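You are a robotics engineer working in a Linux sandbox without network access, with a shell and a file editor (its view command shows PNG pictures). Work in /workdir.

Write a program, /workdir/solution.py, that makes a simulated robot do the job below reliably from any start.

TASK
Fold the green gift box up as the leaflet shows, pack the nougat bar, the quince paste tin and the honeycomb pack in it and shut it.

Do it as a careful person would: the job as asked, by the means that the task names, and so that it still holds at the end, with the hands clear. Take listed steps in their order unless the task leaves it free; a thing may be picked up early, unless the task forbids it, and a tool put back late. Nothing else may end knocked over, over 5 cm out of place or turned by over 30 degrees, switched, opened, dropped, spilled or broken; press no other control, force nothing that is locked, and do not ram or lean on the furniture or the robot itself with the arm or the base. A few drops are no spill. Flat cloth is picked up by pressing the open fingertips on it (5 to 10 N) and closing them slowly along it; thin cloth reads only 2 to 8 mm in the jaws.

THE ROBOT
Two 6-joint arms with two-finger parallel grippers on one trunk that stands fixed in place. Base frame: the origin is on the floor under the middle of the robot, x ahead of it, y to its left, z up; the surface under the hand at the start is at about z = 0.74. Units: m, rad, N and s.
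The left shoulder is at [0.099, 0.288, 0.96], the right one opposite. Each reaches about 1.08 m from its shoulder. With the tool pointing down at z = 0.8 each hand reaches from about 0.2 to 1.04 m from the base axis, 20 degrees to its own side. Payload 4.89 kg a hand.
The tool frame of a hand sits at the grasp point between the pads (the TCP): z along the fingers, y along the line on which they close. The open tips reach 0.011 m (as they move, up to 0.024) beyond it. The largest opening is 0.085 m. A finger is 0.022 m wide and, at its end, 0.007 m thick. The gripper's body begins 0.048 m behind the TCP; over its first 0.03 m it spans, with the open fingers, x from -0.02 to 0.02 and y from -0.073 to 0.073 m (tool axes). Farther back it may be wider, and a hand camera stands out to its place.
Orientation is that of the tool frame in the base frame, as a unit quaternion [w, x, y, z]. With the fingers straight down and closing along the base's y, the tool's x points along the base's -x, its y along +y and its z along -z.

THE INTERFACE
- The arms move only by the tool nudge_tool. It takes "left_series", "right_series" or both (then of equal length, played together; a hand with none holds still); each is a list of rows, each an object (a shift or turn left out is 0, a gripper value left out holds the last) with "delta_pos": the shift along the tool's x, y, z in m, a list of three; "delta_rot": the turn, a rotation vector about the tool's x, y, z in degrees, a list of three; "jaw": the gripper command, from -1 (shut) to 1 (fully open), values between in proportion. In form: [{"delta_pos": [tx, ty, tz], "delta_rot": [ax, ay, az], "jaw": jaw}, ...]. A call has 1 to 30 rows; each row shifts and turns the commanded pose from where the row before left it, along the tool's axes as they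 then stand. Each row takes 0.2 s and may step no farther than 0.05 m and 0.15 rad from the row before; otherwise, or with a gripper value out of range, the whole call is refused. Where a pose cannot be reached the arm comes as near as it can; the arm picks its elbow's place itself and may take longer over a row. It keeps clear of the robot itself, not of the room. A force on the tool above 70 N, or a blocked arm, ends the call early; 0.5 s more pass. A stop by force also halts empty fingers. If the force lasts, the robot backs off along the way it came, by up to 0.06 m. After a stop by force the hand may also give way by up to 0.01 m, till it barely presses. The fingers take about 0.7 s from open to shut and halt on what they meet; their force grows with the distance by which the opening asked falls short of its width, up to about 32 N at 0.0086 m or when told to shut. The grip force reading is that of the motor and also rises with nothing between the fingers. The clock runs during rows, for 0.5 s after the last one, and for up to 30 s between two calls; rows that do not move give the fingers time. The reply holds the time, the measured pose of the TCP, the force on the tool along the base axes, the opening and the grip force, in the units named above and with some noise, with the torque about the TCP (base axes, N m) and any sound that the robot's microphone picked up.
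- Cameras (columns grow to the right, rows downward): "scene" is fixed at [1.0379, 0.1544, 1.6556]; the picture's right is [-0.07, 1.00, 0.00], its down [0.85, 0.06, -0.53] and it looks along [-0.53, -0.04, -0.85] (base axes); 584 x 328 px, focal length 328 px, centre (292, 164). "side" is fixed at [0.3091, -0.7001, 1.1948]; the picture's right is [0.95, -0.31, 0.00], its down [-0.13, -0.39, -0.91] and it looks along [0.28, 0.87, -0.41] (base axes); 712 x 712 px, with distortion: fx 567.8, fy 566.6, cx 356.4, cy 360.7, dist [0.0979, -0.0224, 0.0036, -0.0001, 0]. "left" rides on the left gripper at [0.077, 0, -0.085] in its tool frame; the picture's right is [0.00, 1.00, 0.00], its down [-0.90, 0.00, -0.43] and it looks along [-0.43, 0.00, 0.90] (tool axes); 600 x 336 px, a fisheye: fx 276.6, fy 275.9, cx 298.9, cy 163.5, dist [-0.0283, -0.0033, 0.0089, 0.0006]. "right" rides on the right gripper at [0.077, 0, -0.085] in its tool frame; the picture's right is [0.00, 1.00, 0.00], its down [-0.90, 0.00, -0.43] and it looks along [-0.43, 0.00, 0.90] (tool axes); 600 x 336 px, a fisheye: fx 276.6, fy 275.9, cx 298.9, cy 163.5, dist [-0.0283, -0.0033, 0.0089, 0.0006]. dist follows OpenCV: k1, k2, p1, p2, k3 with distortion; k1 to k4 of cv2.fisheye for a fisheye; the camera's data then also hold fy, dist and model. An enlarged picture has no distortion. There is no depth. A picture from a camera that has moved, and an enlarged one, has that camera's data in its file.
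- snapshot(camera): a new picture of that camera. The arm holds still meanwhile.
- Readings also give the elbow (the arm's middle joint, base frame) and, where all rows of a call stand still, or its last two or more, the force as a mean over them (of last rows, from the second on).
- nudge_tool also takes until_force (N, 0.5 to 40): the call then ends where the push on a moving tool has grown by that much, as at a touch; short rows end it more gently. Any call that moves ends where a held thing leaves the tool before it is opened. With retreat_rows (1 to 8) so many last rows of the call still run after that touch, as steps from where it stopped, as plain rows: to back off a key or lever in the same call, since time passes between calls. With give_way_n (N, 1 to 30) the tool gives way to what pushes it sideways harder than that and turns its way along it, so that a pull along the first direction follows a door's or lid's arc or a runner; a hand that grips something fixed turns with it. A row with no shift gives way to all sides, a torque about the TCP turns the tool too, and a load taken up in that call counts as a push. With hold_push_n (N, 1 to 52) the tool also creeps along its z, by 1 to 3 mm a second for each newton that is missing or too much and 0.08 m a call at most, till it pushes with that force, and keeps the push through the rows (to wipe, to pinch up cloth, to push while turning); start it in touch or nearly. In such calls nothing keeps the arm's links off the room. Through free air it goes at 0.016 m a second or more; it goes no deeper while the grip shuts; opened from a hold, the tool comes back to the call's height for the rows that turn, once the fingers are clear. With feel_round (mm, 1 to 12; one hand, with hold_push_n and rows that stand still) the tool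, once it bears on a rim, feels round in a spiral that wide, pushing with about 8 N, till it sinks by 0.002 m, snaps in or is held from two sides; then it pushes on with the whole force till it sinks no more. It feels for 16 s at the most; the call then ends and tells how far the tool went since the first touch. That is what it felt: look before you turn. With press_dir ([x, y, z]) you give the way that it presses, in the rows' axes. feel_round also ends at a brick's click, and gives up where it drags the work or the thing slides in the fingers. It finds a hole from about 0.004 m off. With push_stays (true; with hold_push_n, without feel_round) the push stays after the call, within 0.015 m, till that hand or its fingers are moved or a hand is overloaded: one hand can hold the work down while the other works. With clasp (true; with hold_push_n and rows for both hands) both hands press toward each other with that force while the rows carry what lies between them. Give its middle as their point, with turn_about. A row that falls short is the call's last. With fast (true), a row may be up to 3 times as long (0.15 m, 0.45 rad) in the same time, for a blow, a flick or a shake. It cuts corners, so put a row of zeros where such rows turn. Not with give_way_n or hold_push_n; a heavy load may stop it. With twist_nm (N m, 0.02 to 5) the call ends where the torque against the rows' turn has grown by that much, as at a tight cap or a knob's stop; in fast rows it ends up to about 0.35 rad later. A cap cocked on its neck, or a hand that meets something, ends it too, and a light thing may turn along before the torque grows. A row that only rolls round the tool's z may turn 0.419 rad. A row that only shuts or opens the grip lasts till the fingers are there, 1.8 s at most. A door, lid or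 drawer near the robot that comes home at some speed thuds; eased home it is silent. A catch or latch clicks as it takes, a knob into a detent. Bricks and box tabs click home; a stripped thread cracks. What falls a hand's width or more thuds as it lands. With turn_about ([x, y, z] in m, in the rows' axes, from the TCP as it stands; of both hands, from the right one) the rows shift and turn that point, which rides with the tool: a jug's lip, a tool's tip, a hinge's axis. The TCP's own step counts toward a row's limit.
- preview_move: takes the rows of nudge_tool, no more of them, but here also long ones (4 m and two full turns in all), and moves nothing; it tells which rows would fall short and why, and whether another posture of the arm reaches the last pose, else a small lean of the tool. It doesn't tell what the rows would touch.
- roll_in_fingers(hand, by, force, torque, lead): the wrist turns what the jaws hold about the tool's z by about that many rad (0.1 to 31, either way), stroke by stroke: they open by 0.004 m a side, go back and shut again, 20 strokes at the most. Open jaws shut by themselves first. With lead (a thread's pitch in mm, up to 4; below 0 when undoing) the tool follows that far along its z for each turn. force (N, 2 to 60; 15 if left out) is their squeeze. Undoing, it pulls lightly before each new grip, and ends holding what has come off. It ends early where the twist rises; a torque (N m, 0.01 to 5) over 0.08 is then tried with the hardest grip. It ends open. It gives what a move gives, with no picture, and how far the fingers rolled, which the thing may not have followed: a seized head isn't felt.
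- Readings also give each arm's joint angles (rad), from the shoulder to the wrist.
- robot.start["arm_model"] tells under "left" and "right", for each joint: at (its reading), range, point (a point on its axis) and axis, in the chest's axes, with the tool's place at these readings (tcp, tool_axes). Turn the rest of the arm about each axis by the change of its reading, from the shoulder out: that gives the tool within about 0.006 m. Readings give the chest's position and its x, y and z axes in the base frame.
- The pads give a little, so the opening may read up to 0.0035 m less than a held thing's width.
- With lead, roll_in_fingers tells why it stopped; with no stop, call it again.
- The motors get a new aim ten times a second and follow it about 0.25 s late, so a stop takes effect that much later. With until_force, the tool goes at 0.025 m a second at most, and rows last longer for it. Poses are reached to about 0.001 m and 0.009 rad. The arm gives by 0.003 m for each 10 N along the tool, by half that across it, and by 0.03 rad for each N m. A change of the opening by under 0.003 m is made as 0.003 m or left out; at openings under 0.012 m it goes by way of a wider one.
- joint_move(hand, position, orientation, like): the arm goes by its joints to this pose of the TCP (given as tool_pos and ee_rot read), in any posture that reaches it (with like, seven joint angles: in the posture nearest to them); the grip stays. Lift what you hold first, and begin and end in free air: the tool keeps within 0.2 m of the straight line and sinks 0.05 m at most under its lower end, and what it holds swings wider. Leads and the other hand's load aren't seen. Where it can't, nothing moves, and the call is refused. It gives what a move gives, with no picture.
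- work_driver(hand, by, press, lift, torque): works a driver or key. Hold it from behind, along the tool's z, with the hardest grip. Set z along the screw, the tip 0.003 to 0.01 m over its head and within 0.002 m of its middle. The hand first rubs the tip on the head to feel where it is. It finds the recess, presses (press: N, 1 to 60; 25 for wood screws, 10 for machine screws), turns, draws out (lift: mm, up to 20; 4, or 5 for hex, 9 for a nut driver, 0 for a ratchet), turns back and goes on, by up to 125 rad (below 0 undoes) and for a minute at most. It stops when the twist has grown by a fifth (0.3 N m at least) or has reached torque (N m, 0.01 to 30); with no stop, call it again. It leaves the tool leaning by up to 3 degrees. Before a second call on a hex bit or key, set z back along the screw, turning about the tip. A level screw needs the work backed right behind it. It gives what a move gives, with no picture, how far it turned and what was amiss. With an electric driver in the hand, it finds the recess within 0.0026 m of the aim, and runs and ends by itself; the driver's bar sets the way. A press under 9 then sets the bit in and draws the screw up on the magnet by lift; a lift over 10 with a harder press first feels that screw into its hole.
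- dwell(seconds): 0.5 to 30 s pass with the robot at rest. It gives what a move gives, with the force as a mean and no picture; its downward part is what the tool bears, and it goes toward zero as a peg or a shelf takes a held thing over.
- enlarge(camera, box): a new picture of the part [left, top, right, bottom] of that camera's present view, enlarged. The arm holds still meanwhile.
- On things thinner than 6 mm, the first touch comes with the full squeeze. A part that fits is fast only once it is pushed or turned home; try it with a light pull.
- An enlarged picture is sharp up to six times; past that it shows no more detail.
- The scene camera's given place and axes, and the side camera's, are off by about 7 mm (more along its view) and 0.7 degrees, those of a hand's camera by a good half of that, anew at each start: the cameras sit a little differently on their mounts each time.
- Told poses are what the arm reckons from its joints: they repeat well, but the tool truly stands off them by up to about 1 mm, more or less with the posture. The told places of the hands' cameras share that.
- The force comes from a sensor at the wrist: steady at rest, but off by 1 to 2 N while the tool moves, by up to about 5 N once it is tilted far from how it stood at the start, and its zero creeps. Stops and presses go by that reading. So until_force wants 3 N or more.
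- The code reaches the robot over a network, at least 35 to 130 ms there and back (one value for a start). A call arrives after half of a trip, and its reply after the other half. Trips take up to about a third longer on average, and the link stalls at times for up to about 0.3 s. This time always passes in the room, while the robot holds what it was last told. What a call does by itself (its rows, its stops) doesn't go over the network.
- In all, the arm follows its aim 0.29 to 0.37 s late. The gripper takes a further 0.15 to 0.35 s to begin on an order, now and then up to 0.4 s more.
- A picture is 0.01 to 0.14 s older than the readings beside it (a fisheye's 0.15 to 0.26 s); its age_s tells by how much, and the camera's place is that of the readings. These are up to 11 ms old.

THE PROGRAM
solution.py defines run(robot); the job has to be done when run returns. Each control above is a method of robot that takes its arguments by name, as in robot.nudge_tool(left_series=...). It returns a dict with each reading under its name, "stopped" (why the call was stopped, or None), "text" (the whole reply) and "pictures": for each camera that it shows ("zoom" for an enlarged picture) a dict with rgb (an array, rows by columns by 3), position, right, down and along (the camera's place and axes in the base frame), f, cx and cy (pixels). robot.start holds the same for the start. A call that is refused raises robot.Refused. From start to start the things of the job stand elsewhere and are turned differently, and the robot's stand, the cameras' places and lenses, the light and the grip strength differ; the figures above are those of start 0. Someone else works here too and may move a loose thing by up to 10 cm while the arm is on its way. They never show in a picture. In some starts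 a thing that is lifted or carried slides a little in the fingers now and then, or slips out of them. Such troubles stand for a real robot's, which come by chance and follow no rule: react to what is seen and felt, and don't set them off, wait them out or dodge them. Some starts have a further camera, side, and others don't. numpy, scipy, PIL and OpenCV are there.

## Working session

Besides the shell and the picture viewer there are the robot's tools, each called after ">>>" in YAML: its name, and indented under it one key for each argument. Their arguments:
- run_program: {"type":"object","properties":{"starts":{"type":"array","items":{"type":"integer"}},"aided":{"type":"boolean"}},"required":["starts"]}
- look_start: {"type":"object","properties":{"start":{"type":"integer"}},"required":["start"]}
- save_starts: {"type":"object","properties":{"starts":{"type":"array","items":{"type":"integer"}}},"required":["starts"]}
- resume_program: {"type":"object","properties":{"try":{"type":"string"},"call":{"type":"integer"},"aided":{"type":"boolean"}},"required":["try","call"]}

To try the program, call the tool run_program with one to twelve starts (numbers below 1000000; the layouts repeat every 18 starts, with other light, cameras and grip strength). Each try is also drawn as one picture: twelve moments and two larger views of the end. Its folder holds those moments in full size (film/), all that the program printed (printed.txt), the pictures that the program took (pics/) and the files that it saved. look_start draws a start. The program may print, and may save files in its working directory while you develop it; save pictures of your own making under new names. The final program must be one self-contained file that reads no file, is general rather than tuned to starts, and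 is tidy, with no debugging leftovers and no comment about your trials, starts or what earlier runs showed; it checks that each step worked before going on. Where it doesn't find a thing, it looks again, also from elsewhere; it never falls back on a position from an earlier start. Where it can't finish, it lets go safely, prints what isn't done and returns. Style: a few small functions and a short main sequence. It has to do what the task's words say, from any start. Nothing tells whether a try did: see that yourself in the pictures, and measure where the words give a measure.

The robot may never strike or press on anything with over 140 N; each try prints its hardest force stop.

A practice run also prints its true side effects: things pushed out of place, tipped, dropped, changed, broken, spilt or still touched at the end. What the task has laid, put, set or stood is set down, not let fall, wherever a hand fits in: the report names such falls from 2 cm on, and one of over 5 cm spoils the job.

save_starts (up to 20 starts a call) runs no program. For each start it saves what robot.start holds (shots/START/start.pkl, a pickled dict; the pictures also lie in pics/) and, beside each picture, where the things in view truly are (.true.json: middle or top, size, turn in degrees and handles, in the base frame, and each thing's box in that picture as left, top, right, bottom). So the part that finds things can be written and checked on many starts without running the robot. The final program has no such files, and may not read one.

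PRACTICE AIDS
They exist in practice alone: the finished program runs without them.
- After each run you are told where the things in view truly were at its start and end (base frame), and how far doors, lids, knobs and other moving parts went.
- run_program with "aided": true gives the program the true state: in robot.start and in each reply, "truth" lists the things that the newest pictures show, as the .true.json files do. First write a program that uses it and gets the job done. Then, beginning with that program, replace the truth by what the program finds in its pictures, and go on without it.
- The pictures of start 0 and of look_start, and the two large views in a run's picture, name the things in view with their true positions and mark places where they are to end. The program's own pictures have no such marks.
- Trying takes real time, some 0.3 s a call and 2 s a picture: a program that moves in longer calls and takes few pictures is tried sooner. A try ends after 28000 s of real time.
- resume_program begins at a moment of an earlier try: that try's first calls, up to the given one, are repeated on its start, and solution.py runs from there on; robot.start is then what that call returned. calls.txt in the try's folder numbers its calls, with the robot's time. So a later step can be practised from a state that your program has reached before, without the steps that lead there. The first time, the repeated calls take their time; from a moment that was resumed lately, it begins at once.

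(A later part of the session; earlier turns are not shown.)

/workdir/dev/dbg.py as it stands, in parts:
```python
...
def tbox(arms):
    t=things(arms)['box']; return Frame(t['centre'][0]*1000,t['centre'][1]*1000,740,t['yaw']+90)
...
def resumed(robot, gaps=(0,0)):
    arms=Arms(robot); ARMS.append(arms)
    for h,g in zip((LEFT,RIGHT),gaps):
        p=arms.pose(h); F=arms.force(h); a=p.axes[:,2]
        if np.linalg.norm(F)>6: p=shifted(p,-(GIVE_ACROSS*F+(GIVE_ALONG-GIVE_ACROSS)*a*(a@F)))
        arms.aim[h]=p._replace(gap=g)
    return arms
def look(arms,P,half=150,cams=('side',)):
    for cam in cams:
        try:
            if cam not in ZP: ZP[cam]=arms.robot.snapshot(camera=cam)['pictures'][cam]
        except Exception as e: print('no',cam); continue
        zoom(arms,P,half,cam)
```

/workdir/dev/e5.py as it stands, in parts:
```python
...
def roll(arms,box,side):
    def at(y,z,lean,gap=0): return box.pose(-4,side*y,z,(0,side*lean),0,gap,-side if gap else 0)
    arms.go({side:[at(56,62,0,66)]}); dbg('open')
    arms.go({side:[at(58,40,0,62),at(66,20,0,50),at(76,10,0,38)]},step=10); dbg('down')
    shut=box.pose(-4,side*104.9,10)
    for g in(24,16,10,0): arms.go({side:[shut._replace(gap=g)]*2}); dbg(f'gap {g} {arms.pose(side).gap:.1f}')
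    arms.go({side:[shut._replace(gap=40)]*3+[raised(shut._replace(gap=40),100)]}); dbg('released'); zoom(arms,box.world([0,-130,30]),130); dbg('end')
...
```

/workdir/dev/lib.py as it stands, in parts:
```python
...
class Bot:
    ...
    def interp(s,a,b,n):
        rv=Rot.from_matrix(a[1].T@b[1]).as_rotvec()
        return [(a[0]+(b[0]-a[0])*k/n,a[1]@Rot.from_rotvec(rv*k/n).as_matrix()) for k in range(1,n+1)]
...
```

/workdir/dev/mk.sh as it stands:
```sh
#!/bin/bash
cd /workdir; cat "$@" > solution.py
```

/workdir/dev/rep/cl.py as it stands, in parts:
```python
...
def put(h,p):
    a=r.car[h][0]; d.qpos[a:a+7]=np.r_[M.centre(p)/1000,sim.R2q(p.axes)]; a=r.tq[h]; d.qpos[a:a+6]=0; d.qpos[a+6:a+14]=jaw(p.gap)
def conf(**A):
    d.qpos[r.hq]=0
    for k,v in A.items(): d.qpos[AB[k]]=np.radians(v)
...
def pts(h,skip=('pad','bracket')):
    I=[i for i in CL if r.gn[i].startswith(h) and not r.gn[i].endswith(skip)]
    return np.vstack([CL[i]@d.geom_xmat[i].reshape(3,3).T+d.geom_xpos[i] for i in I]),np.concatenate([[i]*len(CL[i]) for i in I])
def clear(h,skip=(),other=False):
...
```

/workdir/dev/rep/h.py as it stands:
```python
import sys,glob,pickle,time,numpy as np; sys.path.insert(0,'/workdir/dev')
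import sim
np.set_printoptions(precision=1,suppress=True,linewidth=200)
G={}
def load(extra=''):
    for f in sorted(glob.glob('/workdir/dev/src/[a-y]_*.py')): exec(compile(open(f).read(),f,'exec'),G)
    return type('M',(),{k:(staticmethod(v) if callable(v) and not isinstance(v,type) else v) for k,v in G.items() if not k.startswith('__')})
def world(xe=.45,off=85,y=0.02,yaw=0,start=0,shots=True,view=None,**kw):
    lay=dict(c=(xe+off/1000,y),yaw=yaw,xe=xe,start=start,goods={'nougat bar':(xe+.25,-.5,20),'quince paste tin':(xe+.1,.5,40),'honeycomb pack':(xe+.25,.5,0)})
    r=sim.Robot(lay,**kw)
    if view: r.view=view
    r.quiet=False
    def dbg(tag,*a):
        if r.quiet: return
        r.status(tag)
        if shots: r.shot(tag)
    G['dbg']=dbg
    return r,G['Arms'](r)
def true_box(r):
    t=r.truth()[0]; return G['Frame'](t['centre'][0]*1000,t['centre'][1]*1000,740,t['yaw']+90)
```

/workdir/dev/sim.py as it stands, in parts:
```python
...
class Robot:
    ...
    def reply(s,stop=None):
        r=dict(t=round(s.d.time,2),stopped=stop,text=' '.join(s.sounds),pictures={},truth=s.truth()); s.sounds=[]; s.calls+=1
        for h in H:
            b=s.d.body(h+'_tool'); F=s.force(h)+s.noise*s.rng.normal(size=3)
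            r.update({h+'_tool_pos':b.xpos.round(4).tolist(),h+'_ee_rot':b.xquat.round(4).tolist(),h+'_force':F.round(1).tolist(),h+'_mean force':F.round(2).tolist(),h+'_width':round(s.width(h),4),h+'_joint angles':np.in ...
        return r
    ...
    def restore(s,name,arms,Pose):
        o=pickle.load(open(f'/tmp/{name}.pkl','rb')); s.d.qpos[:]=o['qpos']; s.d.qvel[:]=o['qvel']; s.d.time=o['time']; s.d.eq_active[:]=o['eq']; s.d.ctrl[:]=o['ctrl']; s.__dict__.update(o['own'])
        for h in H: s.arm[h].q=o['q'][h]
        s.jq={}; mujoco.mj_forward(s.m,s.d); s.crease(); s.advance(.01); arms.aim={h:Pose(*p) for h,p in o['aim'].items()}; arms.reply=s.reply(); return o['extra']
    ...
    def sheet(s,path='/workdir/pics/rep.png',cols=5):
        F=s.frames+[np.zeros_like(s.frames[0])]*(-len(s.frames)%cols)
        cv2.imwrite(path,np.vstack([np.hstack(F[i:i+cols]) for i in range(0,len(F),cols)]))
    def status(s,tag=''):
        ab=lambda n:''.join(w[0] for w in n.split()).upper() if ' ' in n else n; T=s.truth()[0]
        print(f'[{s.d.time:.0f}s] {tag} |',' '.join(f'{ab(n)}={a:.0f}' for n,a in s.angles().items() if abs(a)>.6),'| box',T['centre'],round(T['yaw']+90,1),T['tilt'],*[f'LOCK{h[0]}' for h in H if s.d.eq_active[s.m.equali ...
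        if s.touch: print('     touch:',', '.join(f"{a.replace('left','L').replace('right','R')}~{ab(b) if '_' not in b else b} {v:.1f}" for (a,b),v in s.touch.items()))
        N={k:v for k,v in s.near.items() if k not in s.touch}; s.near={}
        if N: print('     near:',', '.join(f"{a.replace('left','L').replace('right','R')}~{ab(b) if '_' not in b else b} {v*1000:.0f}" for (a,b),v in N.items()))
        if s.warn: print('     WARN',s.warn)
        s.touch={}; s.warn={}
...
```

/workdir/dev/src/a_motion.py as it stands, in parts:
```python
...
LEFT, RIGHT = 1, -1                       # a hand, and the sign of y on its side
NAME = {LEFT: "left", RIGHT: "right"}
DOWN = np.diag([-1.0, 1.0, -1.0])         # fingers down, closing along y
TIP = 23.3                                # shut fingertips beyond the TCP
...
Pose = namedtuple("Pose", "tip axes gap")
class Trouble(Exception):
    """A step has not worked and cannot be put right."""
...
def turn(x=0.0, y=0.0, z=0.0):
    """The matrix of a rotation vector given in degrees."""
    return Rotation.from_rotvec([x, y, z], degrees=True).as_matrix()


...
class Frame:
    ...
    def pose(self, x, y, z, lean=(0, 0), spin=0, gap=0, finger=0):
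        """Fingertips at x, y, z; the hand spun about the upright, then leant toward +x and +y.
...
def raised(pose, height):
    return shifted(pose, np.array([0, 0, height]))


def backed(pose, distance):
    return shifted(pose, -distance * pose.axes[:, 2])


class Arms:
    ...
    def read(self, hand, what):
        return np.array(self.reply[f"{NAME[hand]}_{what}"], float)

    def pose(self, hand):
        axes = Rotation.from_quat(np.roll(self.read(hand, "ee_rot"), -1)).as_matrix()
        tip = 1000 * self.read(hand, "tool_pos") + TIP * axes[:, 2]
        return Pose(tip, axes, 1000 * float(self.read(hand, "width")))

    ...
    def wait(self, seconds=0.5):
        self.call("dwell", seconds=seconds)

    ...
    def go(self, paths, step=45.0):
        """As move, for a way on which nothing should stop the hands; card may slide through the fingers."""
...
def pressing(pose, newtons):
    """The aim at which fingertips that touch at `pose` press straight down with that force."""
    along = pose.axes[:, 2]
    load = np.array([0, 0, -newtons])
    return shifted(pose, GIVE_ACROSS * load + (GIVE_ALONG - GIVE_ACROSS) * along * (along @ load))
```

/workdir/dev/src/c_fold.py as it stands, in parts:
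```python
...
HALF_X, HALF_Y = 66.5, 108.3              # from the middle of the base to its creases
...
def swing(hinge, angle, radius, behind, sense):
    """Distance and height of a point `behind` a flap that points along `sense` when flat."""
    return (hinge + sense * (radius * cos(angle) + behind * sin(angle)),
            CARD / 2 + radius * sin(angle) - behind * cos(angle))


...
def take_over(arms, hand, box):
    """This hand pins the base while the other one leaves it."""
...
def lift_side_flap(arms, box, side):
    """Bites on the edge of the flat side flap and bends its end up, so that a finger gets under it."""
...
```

```bash
cd /workdir && cat > dev/roll.py <<'E'
def lever(box, angle, y=-73):
    x, z = swing(HALF_X, angle, 212, np.interp(angle, [0, 90, 130], [36, 16, 12]), 1)
    return box.pose(x, y, max(z, 12), (0, -np.interp(angle, [30, 90, 130], [52, 42, 25])))
def nudge_lid(arms, box, to=100):
    arms.go({RIGHT: [box.pose(110, -235, 150, (0, -38)), lever(box, 64, -170), lever(box, 64)]})
    arms.go({RIGHT: [lever(box, a) for a in (76, 88, to)]}, step=25); dbg('nudged')
    arms.go({RIGHT: [lever(box, a) for a in (88, 76)] + [lever(box, 72, -170), box.pose(60, -250, 150, (0, -30))]}); dbg('left')
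RX, RL, HX, HL = -32, -18, -3, (3, 38)
RAMP=((246, 14, 50), (228, 30, 50), (208, 52, 47))
def roll3(arms, box, side):
    def at(y, z, lean, gap=0, x=RX, back=RL):
        axes = box.axes @ turn(-side * lean) @ turn(y=back) @ DOWN
        reach = np.sqrt(57.5 ** 2 - (gap / 2 - 5.65) ** 2) - 34
        return Pose(box.world([x, side * y, z]) - axes @ [0, -side * (gap / 2 + 2.5) * (gap > 0), reach - TIP], axes, gap)
    arms.go({side: [at(*p, 0, -5, 0) for p in ((275, 45, 50), (262, 14, 50), *RAMP, (185, 75, 45), (150, 95, 45), (110, 104, 42), (75, 102, 35), (62, 90, 25), (59, 77, 20))]}, step=20)
    dbg('pass 1')
    arms.go({side: [at(*p) for p in ((66, 96, 28), (120, 112, 40), (175, 105, 46), (222, 82, 46))] + [at(212, 74, 46, 62)]}, step=30)
    dbg('open')
    arms.go({side: [at(*p, 62) for p in ((180, 81, 46), (155, 94, 45), (130, 102, 43), (102, 105, 41), (72, 103, 40))]}, step=14); dbg('upright')
    need(arms, side, 'outer wall', 78)
    arms.go({side: [at(*p) for p in ((61, 92, 31, 58), (57, 77, 20, 54))]}, step=6); dbg('level')
    arms.go({side: [at(65, 55, 8, 43.5)]}, step=4); dbg('120')
    arms.go({side: [at(80, 40, 0, 28)]}, step=4); dbg('150'); need(arms, side, 'inner wall', 118)
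    shut = at(104.9, 36, 0)
    arms.go({side: [shut._replace(gap=20), shut._replace(gap=13)]}, step=4); dbg(f'nearly {arms.pose(side).gap:.1f}')
    arms.go({side: [shut]}); dbg(f'shut gap {arms.pose(side).gap:.1f}')
    def foot(y, z): return box.pose(HX, side * y, z, (HL[0], -side * HL[1]))
    arms.go({-side: [raised(arms.aim[-side], 18), foot(40, 16), foot(85, 10)]}); dbg('near foot')
    arms.go({-side: [foot(96.5, 9.5), foot(96.5, 6.7), pressing(foot(96.5, 6.7), 18)]}, step=5); dbg('foot')
    arms.go({side: [shut._replace(gap=24)]}); dbg('opened')
    arms.go({side: [raised(shut._replace(gap=24), 50), at(103.5, 86, 0)]}); dbg('above')
    return at
def press_top(arms, at, side, forces=(0, 8, 16, 24, 32, 42)):
    for f in forces:
        arms.go({side: [pressing(at(103.5, 71.4, 0), f)]}, step=5); dbg(f'top {f} z {arms.pose(side).tip[2]-740:.1f}')
    arms.go({side: [at(103.5, 90, 0), at(150, 130, 15)]}); dbg('off')
    arms.go({-side: [raised(arms.aim[-side], 10), backed(raised(arms.aim[-side], 10), 40)]}, step=15); dbg('free')
def need(arms, side, part, least):
    T={t['name']:t for t in arms.reply['truth']}; a=T.get(f'green gift box {NAME[side]} {part}',{}).get('now',999)
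    if a<least: raise Trouble(f'{part} {a}')
E
cat > dev/rep/t5.py <<'E'
from h import *
M=load(); exec(open('/workdir/dev/roll.py').read(),G); r,arms=world(xe=.45,off=94,view=[(-.4,-.10,.15,0,-.08,0.02,40)]); B=lambda:true_box(r); L,R=1,-1
r.restore('c0.45_4',arms,M.Pose); exec(sys.argv[1] if len(sys.argv)>1 else '',G); r.lockd=.001
try:
    r.quiet=True; G['nudge_lid'](arms,B()); M.lift_side_flap(arms,B(),R); r.quiet=False; r.status('lifted')
    at=G['roll3'](arms,B(),R); G['press_top'](arms,at,R)
finally: r.sheet(cols=6)
E
cd dev/rep; python3 t5.py | cut -c1-330
```

```text
[111s] lifted | FW=80 BW=84 LFE=84 LBE=84 RFE=86 RBE=85 RIW=23 | box [0.5385, 0.0187, 0.7415] -1.0 0.0
     touch: L_pad~box 27.8, R_pad~TF 1.6, R_pad~table 9.5, R_pad~RIW 15.3
     near: R_link~TF 4, R_knuckle~TF 2, L_back~lid 5
[119s] pass 1 | FW=80 BW=82 LFE=84 LBE=83 RFE=90 RBE=90 ROW=90 RWT=11 RIW=78 | box [0.5384, 0.0188, 0.7414] -1.0 0.0
     touch: L_pad~box 25.5, R_pad~RIW 3.9, R_bracket~RIW 3.5
[122s] open | FW=80 BW=82 LFE=84 LBE=83 RFE=89 RBE=87 ROW=47 RWT=1 RIW=39 | box [0.5383, 0.0187, 0.7415] -1.0 0.0
     touch: L_pad~box 25.5, R_pad~RIW 4.4
[124s] upright | FW=80 BW=82 LFE=84 LBE=83 RFE=90 RBE=90 ROW=90 RWT=4 RIW=52 | box [0.5385, 0.0186, 0.7415] -1.1 0.0
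     touch: L_pad~box 27.0, R_pad~RIW 1.5
[126s] level | FW=80 BW=82 LFE=83 LBE=83 RFE=90 RBE=90 ROW=90 RWT=10 RIW=80 | box [0.5386, 0.0185, 0.7414] -1.1 0.0
     touch: L_pad~box 25.4, R_pad~RIW 3.0, R_pad~ROW 4.8
[127s] 120 | FW=80 BW=81 LFE=83 LBE=83 RFE=90 RBE=90 ROW=90 RWT=10 RIW=110 | box [0.5385, 0.0185, 0.7414] -1.1 0.0
     touch: L_pad~box 25.5, R_pad~ROW 5.1, R_pad~RIW 3.2
[128s] 150 | FW=81 BW=81 LFE=83 LBE=83 RFE=90 RBE=90 ROW=90 RWT=11 RIW=137 | box [0.5385, 0.0184, 0.7415] -1.1 0.0
     touch: L_pad~box 25.5, R_pad~ROW 5.3, R_pad~RIW 5.7
     near: R_link~RWT 5, R_link~RIW 6, R_link~ROW 8
[130s] nearly 13.2 | FW=81 BW=82 LFE=83 LBE=83 RFE=90 RBE=90 ROW=90 RWT=45 RIW=128 | box [0.5386, 0.0177, 0.7415] -1.0 0.0
     touch: L_pad~box 25.6, R_pad~ROW 7.4, R_pad~RIW 11.1
     near: R_link~ROW 5, R_link~RWT 4, R_link~RIW 4, R_knuckle~RWT 7, R_knuckle~RIW 7
[130s] shut gap 8.8 | FW=82 BW=82 LFE=83 LBE=83 RFE=90 RBE=90 ROW=90 RWT=54 RIW=126 | box [0.5386, 0.0179, 0.7415] -1.0 0.0
     touch: L_pad~box 26.0, R_pad~ROW 34.1, R_pad~RIW 30.8
     near: R_link~RWT 3, R_link~RIW 6, R_link~RFE 6, R_link~ROW 3, R_knuckle~ROW 7, R_knuckle~RWT 7
[132s] near foot | FW=82 BW=82 LFE=83 LBE=83 RFE=90 RBE=90 ROW=90 RWT=54 RIW=126 | box [0.5386, 0.0185, 0.7415] -1.1 0.0
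     touch: R_pad~ROW 33.2, R_pad~RIW 33.9, L_pad~box 8.0
     near: R_link~RFE 5, R_link~ROW 2, R_link~RWT 2, R_link~RIW 2, R_knuckle~RWT 6, R_knuckle~RIW 5, R_knuckle~ROW 7
[134s] foot | FW=82 BW=82 LFE=83 LBE=83 RFE=90 RBE=90 ROW=90 RWT=54 RIW=126 | box [0.5388, 0.018, 0.7415] -1.2 0.0
     touch: R_pad~ROW 33.6, R_pad~RIW 34.1, L_pad~RIW 6.8, L_pad~box 21.3
     near: L_palm~right_p_coupler 12, L_cam~right_p_coupler 4, R_link~RFE 6, R_link~ROW 3, R_link~RIW 2, R_knuckle~RWT 6, R_knuckle~RIW 5, R_link~RWT 2, R_knuckle~ROW 7, L_palm~right_p_knuckle 10, L_cam~right_p_driver 7, L_link~right_p_bracket 11, L_link~right_p_pad 13, L_knuckle~right_p_link 15, L_palm~right_palm 15, L_knuckle~
[135s] opened | FW=83 BW=82 LFE=83 LBE=83 RFE=90 RBE=90 ROW=90 RWT=56 RIW=124 | box [0.539, 0.0181, 0.7415] -1.3 0.0
     touch: L_pad~box 20.7, R_pad~ROW 35.5, R_pad~RIW 33.3, L_pad~RIW 6.9
     near: L_palm~right_p_coupler 12, L_palm~right_p_knuckle 10, L_cam~right_p_driver 9, L_cam~right_p_coupler 7, L_link~right_p_bracket 12, L_link~right_p_pad 13, L_knuckle~right_p_bracket 15, L_knuckle~right_p_pad 14, R_link~RFE 6, R_link~ROW 3, R_link~RWT 2, R_link~RIW 2, R_knuckle~RWT 6, R_knuckle~RIW 5, R_knuckle~ROW 7
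[136s] above | FW=83 BW=82 LFE=83 LBE=82 RFE=90 RBE=90 ROW=90 RWT=56 RIW=123 | box [0.539, 0.0179, 0.7415] -1.3 0.0
     touch: L_pad~box 20.6, L_pad~RIW 5.1
     near: L_palm~right_palm 16, L_palm~right_p_coupler 9, L_palm~right_p_link 10, L_cam~right_p_driver 8, L_cam~right_p_coupler 4, L_link~right_p_knuckle 16, L_link~right_p_bracket 8, L_link~right_p_pad 6, L_knuckle~right_p_link 16, L_knuckle~right_p_bracket 13, L_knuckle~right_p_pad 8, L_palm~right_p_knuckle 5, L_palm~right_p_
[137s] top 0 z 74.3 | FW=83 BW=82 LFE=83 LBE=82 RFE=90 RBE=90 ROW=90 RWT=58 RIW=121 | box [0.5389, 0.0178, 0.7414] -1.3 0.0
     touch: L_pad~box 20.8, L_pad~RIW 4.8, R_pad~RWT 9.8
     near: L_coupler~right_p_pad 14
[138s] top 8 z 73.9 | FW=83 BW=82 LFE=83 LBE=82 RFE=90 RBE=90 ROW=90 RWT=61 RIW=118 | box [0.539, 0.0177, 0.7414] -1.3 0.0
     touch: L_pad~box 21.3, R_pad~RWT 16.7, L_pad~RIW 4.4
     near: L_coupler~right_p_pad 14, L_knuckle~right_p_pad 15
[138s] top 16 z 72.5 | FW=82 BW=82 LFE=83 LBE=82 RFE=90 RBE=90 ROW=90 RWT=76 RIW=105 | box [0.539, 0.0175, 0.7414] -1.3 0.0
     touch: L_pad~box 21.4, R_pad~RWT 21.6, L_pad~RIW 2.6
     near: L_coupler~right_p_pad 14, L_knuckle~right_p_pad 14
[139s] top 24 z 71.1 | FW=83 BW=83 LFE=83 LBE=82 RFE=90 RBE=90 ROW=89 RWT=88 RIW=92 | box [0.5391, 0.0174, 0.7414] -1.3 0.0 LOCKr
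     touch: L_pad~box 22.6, R_pad~RWT 24.0, L_pad~RIW 5.9
     near: L_palm~right_p_knuckle 15, L_coupler~right_p_pad 14, L_knuckle~right_p_pad 13
[140s] top 32 z 70.9 | FW=83 BW=83 LFE=83 LBE=82 RFE=90 RBE=90 ROW=89 RWT=89 RIW=91 | box [0.5391, 0.0172, 0.7414] -1.3 0.1 LOCKr
     touch: L_pad~box 21.3, R_pad~RWT 31.3, L_pad~RIW 3.3
     near: L_palm~right_p_knuckle 14, L_coupler~right_p_pad 14, L_knuckle~right_p_pad 12
[140s] top 42 z 70.8 | FW=83 BW=83 LFE=83 LBE=82 RFE=90 RBE=90 ROW=89 RWT=90 RIW=90 | box [0.5392, 0.0171, 0.7414] -1.3 0.1 LOCKr
     touch: L_pad~box 20.7, R_pad~RWT 41.4, L_pad~RIW 1.7
     near: L_palm~right_p_coupler 16, L_palm~right_p_knuckle 14, L_coupler~right_p_pad 14, L_knuckle~right_p_pad 12
[141s] off | FW=83 BW=83 LFE=83 LBE=82 RFE=90 RBE=90 ROW=89 RWT=86 RIW=94 | box [0.5391, 0.0169, 0.7415] -1.3 0.0 LOCKr
     touch: L_pad~box 20.4, L_pad~RIW 2.4, R_pad~RWT 2.3
     near: L_palm~right_p_coupler 16, L_palm~right_p_knuckle 14, L_coupler~right_p_pad 14, L_knuckle~right_p_pad 12
[143s] free | FW=83 BW=83 LFE=83 LBE=82 RFE=90 RBE=90 ROW=89 RWT=86 RIW=94 | box [0.5389, 0.0147, 0.7415] -1.2 0.0 LOCKr
     touch: L_pad~box 7.6, L_pad~RIW 1.3
```

```bash
cd /workdir && cat dev/rep/cl.py; cat dev/rep/c1.py | head -30
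```

```text
from h import *
import mujoco, itertools
M=load(); r,arms=world(xe=.45,off=94,y=0); m,d=r.m,r.d; box=true_box(r)
AB={(''.join(w[0] for w in n.split()).upper() if ' ' in n else n):q for n,q in zip(r.hn,r.hq)}
GQ={}
def jaw(gap):
    if gap not in GQ:
        r2,a2=world(); r2.nudge_tool(left_series=[{'jaw':max(-1,gap/42.5-1)}]*3); a=r2.tq['left']+6; GQ[gap]=r2.d.qpos[a:a+8].copy()
    return GQ[gap]
def put(h,p):
    a=r.car[h][0]; d.qpos[a:a+7]=np.r_[M.centre(p)/1000,sim.R2q(p.axes)]; a=r.tq[h]; d.qpos[a:a+6]=0; d.qpos[a+6:a+14]=jaw(p.gap)
def conf(**A):
    d.qpos[r.hq]=0
    for k,v in A.items(): d.qpos[AB[k]]=np.radians(v)
def cloud(i):
    t=m.geom_type[i]; s=m.geom_size[i]
    if t==6:
        g=np.stack(np.meshgrid(*[np.linspace(-x,x,max(2,int(x/.004)+1)) for x in s]),-1).reshape(-1,3); return g[(np.abs(g)>s-1e-6).any(1)]
    if t in(3,5):
        a=np.linspace(0,2*np.pi,20,endpoint=False); return np.array([[s[0]*np.cos(k),s[0]*np.sin(k),z] for k in a for z in np.linspace(-s[1],s[1],max(2,int(s[1]/.006)))])
    k=m.geom_dataid[i]; return m.mesh_vert[m.mesh_vertadr[k]:][:m.mesh_vertnum[k]]
CL={i:cloud(i) for i,n in enumerate(r.gn) if '_' in n}
def pts(h,skip=('pad','bracket')):
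    I=[i for i in CL if r.gn[i].startswith(h) and not r.gn[i].endswith(skip)]
    return np.vstack([CL[i]@d.geom_xmat[i].reshape(3,3).T+d.geom_xpos[i] for i in I]),np.concatenate([[i]*len(CL[i]) for i in I])
def clear(h,skip=(),other=False):
    mujoco.mj_kinematics(m,d); P,I=pts(h); best=((P[:,2].min()-.74)*1000,r.gn[I[P[:,2].argmin()]],'table')
    for n,par,piv,ax,poly,L in sim.PAN:
        if n in skip: continue
        b=d.body(n); Q=(P-b.xpos)@b.xmat.reshape(3,3)*1000; q=np.array(poly,float)-(piv if piv else 0); e=np.roll(q,-1,0)-q; N=np.c_[e[:,1],-e[:,0]]; N/=np.linalg.norm(N,axis=1)[:,None]
        if ((q-q.mean(0))*N).sum()<0: N=-N
        o=np.maximum(0,(Q[:,:2]@N.T-(q*N).sum(1)).max(1)); D=np.hypot(o,Q[:,2])-1.5; k=D.argmin()
        if D[k]<best[0]: best=(D[k],r.gn[I[k]],n)
    if other:
        from scipy.spatial import cKDTree
        P2,I2=pts('left' if h=='right' else 'right',()); D,j=cKDTree(P2).query(P); k=D.argmin()
        if D[k]*1000-8<best[0]: best=(D[k]*1000-8,r.gn[I[k]],r.gn[I2[j[k]]])
    return best
def search(h,f,grid,top=3,**kw):
    R=[]
    for g in itertools.product(*grid): put(h,f(*g)); c=clear(h,**kw); R.append((round(c[0],1),g,c[1].split('_')[-1],c[2]))
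    R.sort(key=lambda x:-x[0]); return R[:top]
from cl import *
def best(h,f,confs,grid,top=5,**kw):
    R=[]
    for g in itertools.product(*grid):
        w=(99,)
        for c in confs:
            c(); put(h,f(*g)); w=min(w,clear(h,**kw))
            if w[0]<3: break
        R.append((round(float(w[0]),1),g,w[1].split('_')[-1],w[2]))
    R.sort(key=lambda x:-x[0]); print(*R[:top],sep='\n')
def cf(a):
    def c(): conf(FW=a,BW=91,LFE=-40*(a>145),RFE=-40*(a>145),LBE=-20); put('right',M.behind_flap(box,-66.5,65,a+10,np.interp(a,[80,170],[34,12]),-45))
    return c
best('left',lambda x,y,lx,ly,sp:box.pose(x,y,6,(lx,ly),sp),[cf(a) for a in(90,120,153)],[(20,30),(60,90),(-12,-6,0,6),(15,30,42),(-90,-45,0,45,90)],12,other=True)
print()
def cb(a):
    def c(): conf(BW=a,LBE=-50*(a>145),RBE=-50*(a>145))
    return c
best('left',lambda x,y,lx,ly,sp:box.pose(x,y,6,(lx,ly),sp),[cb(a) for a in(90,110,125,140,155)],[(-25,-15),(155,165),(-10,0,10),(35,45),(-90,-45,0,45,90)],8)
```

```bash
cd /workdir/dev/rep && cat > c2.py <<'E'
from cl import *
conf(FW=84,BW=88,LFE=86,LBE=86,RFE=90,RBE=90,ROW=90,RWT=55,RIW=125)
side=-1
def at(y,z,lean,gap,x,back):
    axes=box.axes@M.turn(-side*lean)@M.turn(y=back)@M.DOWN
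    return M.Pose(box.world([x,side*y,z]),axes,gap)
R=[]
for RX,RL in((-20,-30),(-32,-18),(-32,-28),(-42,-20),(-42,-30)):
  put('right',at(104.9,36,0,9,RX,RL)); own=clear('right',skip=('right outer wall','right inner wall','right wall top','right front ear'))
  for HX,lx,ly,sp in itertools.product((-5,5,15,25),(-10,0,8),(38,48),(0,30,60,90)):
    w=(99,)
    for y,z,gap in((104.9,36,24),(104.9,60,24),(104.9,86,24),(103.5,68,0)):
        put('right',at(y,z,0,gap,RX,RL)); put('left',box.pose(HX,side*96.5,7,(lx,ly),sp))
        w=min(w,clear('left',skip=('right inner wall','right wall top','right outer wall','right front ear','right back ear'),other=True))
        if w[0]<3: break
    R.append((round(float(w[0]),1),(RX,RL,HX,lx,ly,sp),w[1],w[2],round(own[0]),own[1:]))
R.sort(key=lambda x:-x[0]); print(*R[:24],sep='\n')
E
time python3 c2.py
```

```text
(2.6, (-42, -30, 15, -10, 48, 90), 'left_m_coupler', 'lid', -1, ('right_p_knuckle', 'front wall'))
(2.5, (-42, -30, -5, 0, 48, 90), 'left_p_coupler', 'front wall', -1, ('right_p_knuckle', 'front wall'))
(1.0, (-32, -28, -5, 0, 48, 90), 'left_cam', 'right_back', 3, ('right_p_link', 'front wall'))
(0.9, (-42, -30, -5, 8, 48, 60), 'left_wrist', 'left lid wing', -1, ('right_p_knuckle', 'front wall'))
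(0.4, (-42, -30, 15, -10, 38, 90), 'left_cam', 'right_back', -1, ('right_p_knuckle', 'front wall'))
(0.3, (-32, -28, 15, -10, 48, 90), 'left_cam', 'right_back', 3, ('right_p_link', 'front wall'))
(0.2, (-20, -30, 25, 0, 48, 0), 'left_back', 'lid', 11, ('right_p_link', 'front wall'))
(0.2, (-32, -18, 25, 0, 48, 0), 'left_back', 'lid', 9, ('right_p_link', 'front wall'))
(0.2, (-32, -28, 25, 0, 48, 0), 'left_back', 'lid', 3, ('right_p_link', 'front wall'))
(0.2, (-42, -20, 25, 0, 48, 0), 'left_back', 'lid', 0, ('right_p_link', 'front wall'))
(0.2, (-42, -30, 25, 0, 48, 0), 'left_back', 'lid', -1, ('right_p_knuckle', 'front wall'))
(0.1, (-32, -28, -5, 0, 48, 0), 'left_cam', 'front wall', 3, ('right_p_link', 'front wall'))
(0.1, (-42, -20, -5, 0, 48, 0), 'left_cam', 'front wall', 0, ('right_p_link', 'front wall'))
(0.1, (-42, -30, -5, 0, 48, 0), 'left_cam', 'front wall', -1, ('right_p_knuckle', 'front wall'))
(-0.2, (-42, -30, 5, -10, 48, 0), 'left_cam', 'front wall', -1, ('right_p_knuckle', 'front wall'))
(-0.4, (-42, -20, -5, 0, 48, 90), 'left_cam', 'right_back', 0, ('right_p_link', 'front wall'))
(-0.4, (-42, -20, 15, -10, 48, 90), 'left_cam', 'right_back', 0, ('right_p_link', 'front wall'))
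(-0.7, (-42, -30, 5, -10, 48, 90), 'left_p_coupler', 'front wall', -1, ('right_p_knuckle', 'front wall'))
(-0.8, (-32, -18, -5, 0, 48, 0), 'left_palm', 'right_p_coupler', 9, ('right_p_link', 'front wall'))
(-0.8, (-42, -30, -5, 0, 38, 90), 'left_p_knuckle', 'right_p_bracket', -1, ('right_p_knuckle', 'front wall'))
(-0.9, (-20, -30, 5, 0, 48, 0), 'left_back', 'back wall', 11, ('right_p_link', 'front wall'))
(-0.9, (-32, -18, 5, 0, 48, 0), 'left_back', 'back wall', 9, ('right_p_link', 'front wall'))
(-0.9, (-32, -28, 5, 0, 48, 0), 'left_back', 'back wall', 3, ('right_p_link', 'front wall'))
(-0.9, (-32, -28, 25, 0, 48, 60), 'left_m_coupler', 'lid', 3, ('right_p_link', 'front wall'))
real	0m2.382s
user	0m2.553s
sys	0m0.035s
```

```bash
cd /workdir/dev/rep && sed -i 's/for RX,RL in(.*):$/for RX,RL in((-10,-30),(-20,-20),(-20,-30),(-30,-10),(-30,-20),(-40,0),(-35,-10)):/; s/itertools.product((-5,5,15,25),(-10,0,8),(38,48),(0,30,60,90))/itertools.product((-5,5,15,25,35),(-20,-10,0,8),(38,45,52),(-120,-105,-90,-75,-60,-45,-30,-15,0))/' c2.py && time python3 c2.py
```

```text
(1.8, (-30, -20, 15, -10, 45, -105), 'left_back', 'right_palm', 10, ('right_p_link', 'front wall'))
(0.6, (-20, -30, 35, -20, 45, -105), 'left_back', 'right_p_knuckle', 11, ('right_p_link', 'front wall'))
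(0.1, (-30, -20, 35, -20, 45, -105), 'left_back', 'right_p_knuckle', 10, ('right_p_link', 'front wall'))
(-0.0, (-10, -30, 25, 0, 45, 0), 'left_back', 'lid', 19, ('right_p_link', 'front wall'))
(-0.0, (-20, -20, 25, 0, 45, 0), 'left_back', 'lid', 19, ('right_p_link', 'front wall'))
(-0.0, (-20, -30, 25, 0, 45, 0), 'left_back', 'lid', 11, ('right_p_link', 'front wall'))
(-0.0, (-30, -10, 25, 0, 45, 0), 'left_back', 'lid', 17, ('right_p_link', 'front wall'))
(-0.0, (-30, -20, 25, 0, 45, 0), 'left_back', 'lid', 10, ('right_p_link', 'front wall'))
(-0.0, (-40, 0, 25, 0, 45, 0), 'left_back', 'lid', 16, ('right_p_link', 'front wall'))
(-0.0, (-35, -10, 25, 0, 45, 0), 'left_back', 'lid', 12, ('right_p_link', 'front wall'))
(-0.4, (-30, -20, 5, -10, 52, 0), 'left_cam', 'front wall', 10, ('right_p_link', 'front wall'))
(-0.4, (-40, 0, 25, 0, 38, 0), 'left_cam', 'right_p_coupler', 16, ('right_p_link', 'front wall'))
(-0.4, (-35, -10, 5, -10, 52, 0), 'left_cam', 'front wall', 12, ('right_p_link', 'front wall'))
(-0.7, (-20, -30, -5, 0, 52, 0), 'left_cam', 'front wall', 11, ('right_p_link', 'front wall'))
(-0.7, (-30, -20, -5, 0, 52, 0), 'left_cam', 'front wall', 10, ('right_p_link', 'front wall'))
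(-0.7, (-40, 0, -5, 0, 52, 0), 'left_cam', 'front wall', 16, ('right_p_link', 'front wall'))
(-0.7, (-35, -10, -5, 0, 52, 0), 'left_cam', 'front wall', 12, ('right_p_link', 'front wall'))
(-0.8, (-20, -30, 5, 0, 45, 0), 'left_back', 'back wall', 11, ('right_p_link', 'front wall'))
(-0.8, (-30, -20, -5, 8, 45, -105), 'left_p_driver', 'lid', 10, ('right_p_link', 'front wall'))
(-0.8, (-30, -20, 5, 0, 45, 0), 'left_back', 'back wall', 10, ('right_p_link', 'front wall'))
(-0.8, (-35, -10, -5, 8, 45, -105), 'left_p_driver', 'lid', 12, ('right_p_link', 'front wall'))
(-0.8, (-35, -10, 5, 0, 45, 0), 'left_back', 'back wall', 12, ('right_p_link', 'front wall'))
(-1.0, (-10, -30, 25, 0, 52, 0), 'left_cam', 'front wall', 19, ('right_p_link', 'front wall'))
(-1.0, (-20, -20, 25, -10, 45, -105), 'left_p_driver', 'lid', 19, ('right_p_link', 'front wall'))
real	0m11.384s
user	0m11.528s
sys	0m0.060s
```

```bash
cd /workdir/dev/rep && cat > c2.py <<'E'
from cl import *
from scipy.spatial import cKDTree
side=-1; rng=np.random.default_rng(int(sys.argv[1]))
def at(y,z,lean,gap,x,back):
    axes=box.axes@M.turn(-side*lean)@M.turn(y=back)@M.DOWN
    return M.Pose(box.world([x,side*y,z]),axes,gap)
conf(FW=84,BW=87,LFE=86,LBE=86,RFE=90,RBE=90,ROW=90,RWT=55,RIW=125)
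def score(v,bar=-9):
    RX,RL,HX,lx,ly,sp=v
    put('right',at(104.9,36,0,9,RX,RL)); w=clear('right',skip=('right outer wall','right inner wall','right wall top','right front ear','right back ear'))
    if w[0]<bar: return w
    put('left',box.pose(HX,side*96.5,8,(lx,ly),sp)); w=min(w,clear('left',skip=('right wall top','right outer wall','right front ear','right back ear','box')))
    if w[0]<bar: return w
    P,I=pts('left',()); T=cKDTree(P); P1,I1=pts('left'); w=min(w,((P1[:,2].min()-.743)*1000+8,'floor',''))
    for y,z,gap in((104.9,36,18),(104.9,60,18),(104.9,80,18),(103.5,68,0)):
        put('right',at(y,z,0,gap,RX,RL)); mujoco.mj_kinematics(m,d); P2,I2=pts('right',()); D,j=T.query(P2,distance_upper_bound=.05); k=D.argmin()
        if D[k]<1: w=min(w,(D[k]*1000-2,r.gn[I[j[k]]],r.gn[I2[k]],z))
        if w[0]<bar: break
    return w
lo=np.array([-48,-40,-48,-35,30,-180]); hi=np.array([48,15,48,25,58,180])
C=[]
for i in range(2500):
    v=rng.uniform(lo,hi); C.append((score(v,2),v))
C.sort(key=lambda c:-c[0][0])
for w,v in C[:7]:
    for i in range(220):
        u=np.clip(v+rng.normal(size=6)*(hi-lo)*[.04,.05,.04,.05,.06,.02]*rng.choice([.3,1]),lo,hi); s=score(u,w[0])
        if s[0]>w[0]: w,v=s,u
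    print(v,w,flush=True)
E
export OMP_NUM_THREADS=1; (timeout 500 python3 c2.py 1 > /tmp/a1 &  timeout 500 python3 c2.py 2 > /tmp/a2; wait); cat /tmp/a1 /tmp/a2
```

```text
[ 16.1 -37.8  -8.3  -1.4  55.9  40. ] (np.float64(6.132470418443637), 'left_m_link', 'right_p_coupler', 36)
[-33.1   3.4 -11.3   3.3  54.6  13.4] (np.float64(6.86276711018885), 'left_p_knuckle', 'table')
[-26.7   5.  -11.2   4.   55.4  20.2] (np.float64(5.871521988624284), 'left_p_knuckle', 'table')
[ 29.4 -26.5  -1.7  -4.7  57.1 124.7] (np.float64(8.340949652852807), 'left_cam', 'right_p_knuckle', 80)
[ 13.3 -38.4  -5.4   1.4  55.3  27.5] (np.float64(6.291653889034854), 'left_p_knuckle', 'table')
[-33.1 -18.9  -0.7  -0.7  43.2   1.9] (np.float64(7.39626295655574), 'left_palm', 'right_p_knuckle', 60)
[-31.8 -21.7   1.3  -2.5  43.2   3.5] (np.float64(7.052661704656922), 'right_p_link', 'front wall')
[ 24.6 -12.8 -20.9  -9.4  43.8  -5.5] (np.float64(7.988221533678152), 'left_palm', 'front wall')
[-23.5 -32.5  -4.3   2.   44.   97. ] (np.float64(5.8808559649528185), 'left_p_link', 'right_p_pad', 36)
[ 35.2 -18.7 -36.8   4.8  52.7 -15.4] (np.float64(9.162257240604156), 'left_p_knuckle', 'table')
[-20.9 -30.1  19.2 -15.3  52.5 110.4] (np.float64(6.963158983644034), 'left_m_coupler', 'back wall')
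[-40.7  -8.2   1.1  -3.4  51.1 112.2] (np.float64(8.470039003447994), 'left_p_coupler', 'front wall')
[ -6.3   1.   27.2 -15.   53.7  51.1] (np.float64(6.429896961547721), 'left_p_knuckle', 'table')
[-16.  -35.5  -3.8  -0.2  56.7 114.6] (np.float64(8.340264332467164), 'left_p_coupler', 'front wall')
```

```bash
cd /workdir && sed -i 's/^RX, RL, HX, HL = .*/RX, RL, HX, HL = -33, -19, -1, (-1, 43)/; s/shut._replace(gap=24)/shut._replace(gap=19)/g; s/foot(96.5, 9.5), foot(96.5, 6.7), pressing(foot(96.5, 6.7), 18)/foot(96.5, 10), foot(96.5, 7.1), pressing(foot(96.5, 7.1), 18)/; s/at(103.5, 71.4, 0), f)/at(103.5, 74, 0), f)/; s/forces=(0, 8, 16, 24, 32, 42)/forces=(0, 14, 21, 28, 35, 46)/' dev/roll.py && cd dev/rep && python3 t5.py | tail -30 | cut -c1-250; cd /workdir; cat > dev/e8.py <<'E'
dbg=real_dbg
def run(robot):
    arms=resumed(robot); B=lambda:tbox(arms); L,R=LEFT,RIGHT
    arms.wait(.5); dbg('start')
    nudge_lid(arms,B())
    lift_side_flap(arms,B(),R); b=B(); at=roll3(arms,b,R); look(arms,b.world([0,-60,60]),130); press_top(arms,at,R); need(arms,R,'wall top',70)
    take_over(arms,R,B()); lift_side_flap(arms,B(),L); b=B(); at=roll3(arms,b,L); press_top(arms,at,L)
    arms.go({L:[b.pose(-40,200,170)],R:[b.pose(-20,-60,130,(0,-20)),b.pose(-40,-200,170)]}); dbg('done'); look(arms,b.world([0,0,60]),170,('side','scene'))
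E
dev/mk.sh dev/src/a_motion.py dev/src/c_fold.py dev/dbg.py dev/roll.py dev/e8.py
```

```text
[135s] opened | FW=83 BW=82 LFE=83 LBE=83 RFE=90 RBE=90 ROW=90 RWT=56 RIW=124 | box [0.5382, 0.0182, 0.7415] -1.2 0.0
     touch: L_pad~box 20.0, R_pad~ROW 31.6, L_pad~RIW 6.3, R_pad~RIW 27.3
     near: L_palm~right_p_coupler 11, L_palm~right_p_knuckle 11, L_link~right_p_bracket 15, L_link~right_p_pad 16, R_link~RFE 6, R_link~ROW 3, R_link~RWT 2, R_knuckle~RWT 6, R_knuckle~RIW 5, R_link~RIW 8
[136s] above | FW=83 BW=82 LFE=83 LBE=83 RFE=90 RBE=90 ROW=90 RWT=56 RIW=123 | box [0.5382, 0.0181, 0.7415] -1.2 0.0
     touch: L_pad~box 19.7, L_pad~RIW 7.0
     near: L_palm~right_p_coupler 10, L_palm~right_p_knuckle 7, L_cam~FW 7, L_cam~right_p_coupler 15, L_link~right_p_bracket 11, L_link~right_p_pad 11, L_knuckle~right_p_bracket 14, L_knuckle~right_p_pad 8, R_link~RIW 8, R_link~ROW 6, R_link~RWT 7, L
[137s] top 0 z 74.8 | FW=83 BW=82 LFE=83 LBE=82 RFE=90 RBE=90 ROW=90 RWT=57 RIW=123 | box [0.5382, 0.018, 0.7415] -1.2 0.0
     touch: L_pad~box 19.0, L_pad~RIW 3.0, R_pad~RWT 3.6
     near: L_cam~FW 7
[138s] top 14 z 74.0 | FW=83 BW=82 LFE=83 LBE=82 RFE=90 RBE=90 ROW=90 RWT=63 RIW=117 | box [0.5382, 0.0178, 0.7414] -1.1 0.1
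     touch: L_pad~box 19.9, R_pad~RWT 17.5, L_pad~RIW 3.2
     near: L_cam~FW 7
[139s] top 21 z 72.7 | FW=83 BW=82 LFE=83 LBE=82 RFE=90 RBE=90 ROW=90 RWT=77 RIW=104 | box [0.5382, 0.0177, 0.7414] -1.1 0.1
     touch: L_pad~box 19.6, R_pad~RWT 21.1, L_pad~RIW 1.3
     near: L_cam~FW 7
[139s] top 28 z 71.2 | FW=83 BW=83 LFE=83 LBE=82 RFE=90 RBE=90 ROW=89 RWT=88 RIW=92 | box [0.5383, 0.0175, 0.7414] -1.1 0.1 LOCKr
     touch: L_pad~box 20.9, R_pad~RWT 23.6, L_pad~RIW 4.5
     near: L_cam~FW 7
[140s] top 35 z 71.1 | FW=83 BW=83 LFE=83 LBE=82 RFE=90 RBE=90 ROW=89 RWT=89 RIW=91 | box [0.5383, 0.0174, 0.7414] -1.1 0.1 LOCKr
     touch: L_pad~box 20.0, R_pad~RWT 29.7, L_pad~RIW 2.5
     near: L_cam~FW 7, L_knuckle~right_p_pad 15
[141s] top 46 z 71.0 | FW=83 BW=83 LFE=83 LBE=82 RFE=90 RBE=90 ROW=89 RWT=90 RIW=90 | box [0.5383, 0.0172, 0.7414] -1.0 0.1 LOCKr
     touch: L_pad~box 19.8, R_pad~RWT 40.7, L_pad~RIW 1.3
     near: L_cam~FW 7, L_knuckle~right_p_pad 15
[142s] off | FW=83 BW=83 LFE=83 LBE=82 RFE=90 RBE=90 ROW=89 RWT=86 RIW=94 | box [0.5383, 0.0171, 0.7415] -1.0 0.0 LOCKr
     touch: L_pad~box 19.2, L_pad~RIW 1.7, R_pad~RWT 2.9
     near: L_cam~FW 7, L_knuckle~right_p_pad 15
[143s] free | FW=83 BW=83 LFE=83 LBE=82 RFE=90 RBE=90 ROW=89 RWT=86 RIW=94 | box [0.5383, 0.0152, 0.7415] -0.8 0.0 LOCKr
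     touch: L_pad~box 6.6, L_pad~RIW 1.3
     near: L_cam~FW 7
```

>>> resume_program:
  try: "010_start11"
  call: 40
  aided: true

```text
start 11: the program crashed; ended at 185 s after 37 calls; force stops 1, the hardest at 70 N; side effects: gift box is still touched; picture: runs/013_start11/film.png
truly, at the start (base frame, m): green gift box middle [0.626, -0.046, 0.741], turned -93.0 degrees; nougat bar middle [0.827, -0.458, 0.749], turned 80.0 degrees; green gift box inside top [0.63, -0.046, 0.743], turned -93.0 degrees; quince paste tin middle [0.624, 0.261, 0.749], turned -112.0 degrees; honeycomb pack middle [0.767, 0.214, 0.749], turned -3.0 degrees; green gift box left inner wall middle [0.636, 0.166, 0.741], turned to 0.0 degrees (shut 90.0, open 0.0); green gift box left wall top middle [0.635, 0.131, 0.741], turned to 0.0 degrees (shut 90.0, open 0.0); green gift box left outer wall middle [0.633, 0.095, 0.741], turned to 0.0 degrees (shut 90.0, open 0.0); green gift box right inner wall middle [0.616, -0.258, 0.741], turned to 0.0 degrees (shut 90.0, open 0.0); green gift box left front ear middle [0.535, 0.093, 0.741], turned to -0.0 degrees (shut 90.0, open 0.0); green gift box right wall top middle [0.618, -0.223, 0.741], turned to 0.0 degrees (shut 90.0, open 0.0); green gift box left back ear middle [0.73, 0.084, 0.741], turned to 0.0 degrees (shut 90.0, open 0.0); green gift box right front ear middle [0.522, -0.176, 0.741], turned to -0.0 degrees (shut 90.0, open 0.0); green gift box right outer wall middle [0.619, -0.187, 0.741], turned to 0.0 degrees (shut 90.0, open 0.0); green gift box right back ear middle [0.717, -0.185, 0.741], turned to 0.0 degrees (shut 90.0, open 0.0); green gift box left lid wing middle [0.83, 0.066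, 0.741], turned to 0.0 degrees (shut 90.0, open 0.0)
truly, at the end (base frame, m): green gift box middle [0.627, -0.053, 0.741], turned -92.0 degrees; nougat bar middle [0.827, -0.458, 0.749], turned 80.0 degrees; green gift box inside top [0.631, -0.054, 0.743], turned -92.0 degrees; quince paste tin middle [0.624, 0.261, 0.749], turned -112.0 degrees; honeycomb pack middle [0.767, 0.214, 0.749], turned -3.0 degrees; green gift box left inner wall middle [0.635, 0.159, 0.742], turned to -0.0 degrees (shut 90.0, open 0.0); green gift box front wall middle [0.56, -0.051, 0.774], turned to 88.0 degrees (shut 90.0, open 0.0); green gift box right inner wall middle [0.624, -0.155, 0.774], turned to 85.8 degrees (shut 90.0, open 0.0); green gift box right outer wall middle [0.624, -0.162, 0.774], turned to 89.6 degrees (shut 90.0, open 0.0); green gift box back wall middle [0.695, -0.056, 0.774], turned to 88.0 degrees (shut 90.0, open 0.0); green gift box right front ear middle [0.586, -0.157, 0.774], turned to 89.6 degrees (shut 90.0, open 0.0); green gift box right wall top middle [0.624, -0.159, 0.806], turned to 93.6 degrees (shut 90.0, open 0.0); green gift box right back ear middle [0.661, -0.16, 0.774], turned to 89.6 degrees (shut 90.0, open 0.0); green gift box left wall top middle [0.634, 0.123, 0.742], turned to 0.5 degrees (shut 90.0, open 0.0); green gift box left outer wall middle [0.632, 0.087, 0.742], turned to 0.0 degrees (shut 90.0, open 0.0); green gift box lid middle [0.698, -0.056, 0.871], turned to 0.9 degrees (shut 90.0, open 0.0)
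truly, parts that move: green gift box left inner wall turns from 90 (shut) to 0 (open) degrees: 0 at the start, 0 to 0 on the way, -0 at the end; green gift box left wall top turns from 90 (shut) to 0 (open) degrees: 0 at the start, 0 to 0.5 on the way, 0.5 at the end; green gift box left outer wall turns from 90 (shut) to 0 (open) degrees: 0 at the start, 0 to 0 on the way, 0 at the end; green gift box right inner wall turns from 90 (shut) to 0 (open) degrees: 0 at the start, 0 to 133.5 on the way, 85.8 at the end; green gift box left front ear turns from 90 (shut) to 0 (open) degrees: -0 at the start, -0 to 86.7 on the way, 86.6 at the end; green gift box right wall top turns from 90 (shut) to 0 (open) degrees: 0 at the start, 0 to 94.8 on the way, 93.6 at the end; green gift box left back ear turns from 90 (shut) to 0 (open) degrees: 0 at the start, 0 to 85.7 on the way, 85.6 at the end; green gift box right front ear turns from 90 (shut) to 0 (open) degrees: -0 at the start, -0 to 90 on the way, 89.6 at the end
BW=85 FW=84 LBE=86 LFE=87 lid=1 RBE=90 RFE=90 RIW=120 ROW=90 RWT=59 | [0.627, -0.052, 0.741] -2.0 0 L [-1.6  3.2 10.3] R [0.4 0.1 0.9]
[165s] above | BW=85 FW=84 LBE=86 LFE=87 lid=1 RBE=90 RFE=90 RIW=120 ROW=90 RWT=59 | [0.627, -0.052, 0.741] -2.0 0 L [-1.4  3.  10.3] R [-0.5  1.  -0.3]
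[167s] top 0 z 74.8 | BW=85 FW=84 LBE=86 LFE=87 lid=1 RBE=90 RFE=90 RIW=120 ROW=90 RWT=60 | [0.627, -0.052, 0.741] -2.0 0 L [-1.2  2.9 10.1] R [0.2 0.9 2.5]
[168s] top 14 z 73.9 | BW=85 FW=84 LBE=86 LFE=87 lid=1 RBE=90 RFE=90 RIW=114 ROW=90 RWT=66 | [0.627, -0.052, 0.741] -2.0 0 L [-0.5  2.6 10. ] R [-3.2  2.5 13. ]
[169s] top 21 z 73.0 | BW=85 FW=84 LBE=86 LFE=87 lid=1 RBE=90 RFE=90 RIW=106 ROW=90 RWT=74 | [0.627, -0.052, 0.741] -2.0 0 L [-0.7  2.9 10.1] R [-0.6  2.4 12.9]
[170s] top 28 z 72.2 | BW=85 FW=84 LBE=86 LFE=87 lid=1 RBE=90 RFE=90 RIW=100 ROW=90 RWT=80 | [0.627, -0.052, 0.741] -2.0 0 L [-0.1  2.2  9.2] R [-4.7  2.2 20.9] heard: click, click
[171s] top 35 z 72.0 | BW=88 FW=88 LBE=86 LFE=87 lid=1 RBE=90 RFE=90 RIW=98 ROW=90 RWT=82 | [0.627, -0.052, 0.741] -2.0 0 L [0.2 2.  9.2] R [-8.1  2.1 25.5]
[172s] top 46 z 70.5 | BW=88 FW=88 LBE=86 LFE=87 lid=1 RBE=90 RFE=90 RIW=86 ROW=90 RWT=95 | [0.627, -0.052, 0.741] -2.0 0 L [0.6 1.9 9. ] R [-9.2  1.7 32.2]
[173s] off | BW=88 FW=88 LBE=86 LFE=87 lid=1 RBE=90 RFE=90 RIW=86 ROW=90 RWT=95 | [0.627, -0.052, 0.741] -2.0 0 L [-0.7  3.8 10.3] R [0.3 1.2 0.2]
[174s] free | BW=88 FW=88 LBE=86 LFE=87 lid=1 RBE=90 RFE=90 RIW=86 ROW=90 RWT=94 | [0.627, -0.054, 0.741] -2.0 0 L [ 0.1 -0.3  1.5] R [0.1 1.3 0.5]
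Traceback (most recent call last):
  File "solution.py", line 401, in run
    take_over(arms,R,B()); lift_side_flap(arms,B(),L); b=B(); at=roll3(arms,b,L); press_top(arms,at,L)
                           ~~~~~~~~~~~~~~^^^^^^^^^^^^
  File "solution.py", line 290, in lift_side_flap
    arms.go({side: [raised(lifter(0, -10), 70), raised(lifter(0, -10), 8)]})
    ~~~~~~~^^^^^^^^^^^^^^^^^^^^^^^^^^^^^^^^^^^^^^^^^^^^^^^^^^^^^^^^^^^^^^^^^
  File "solution.py", line 144, in go
    raise Trouble(f"a move was stopped: {stopped}")
<run_path>.Trouble: a move was stopped: stopped in row 13 (left hand): the force on the tool passed its limit at 70 N (the readings are from after the stop); the commanded pose is now the measured one
```

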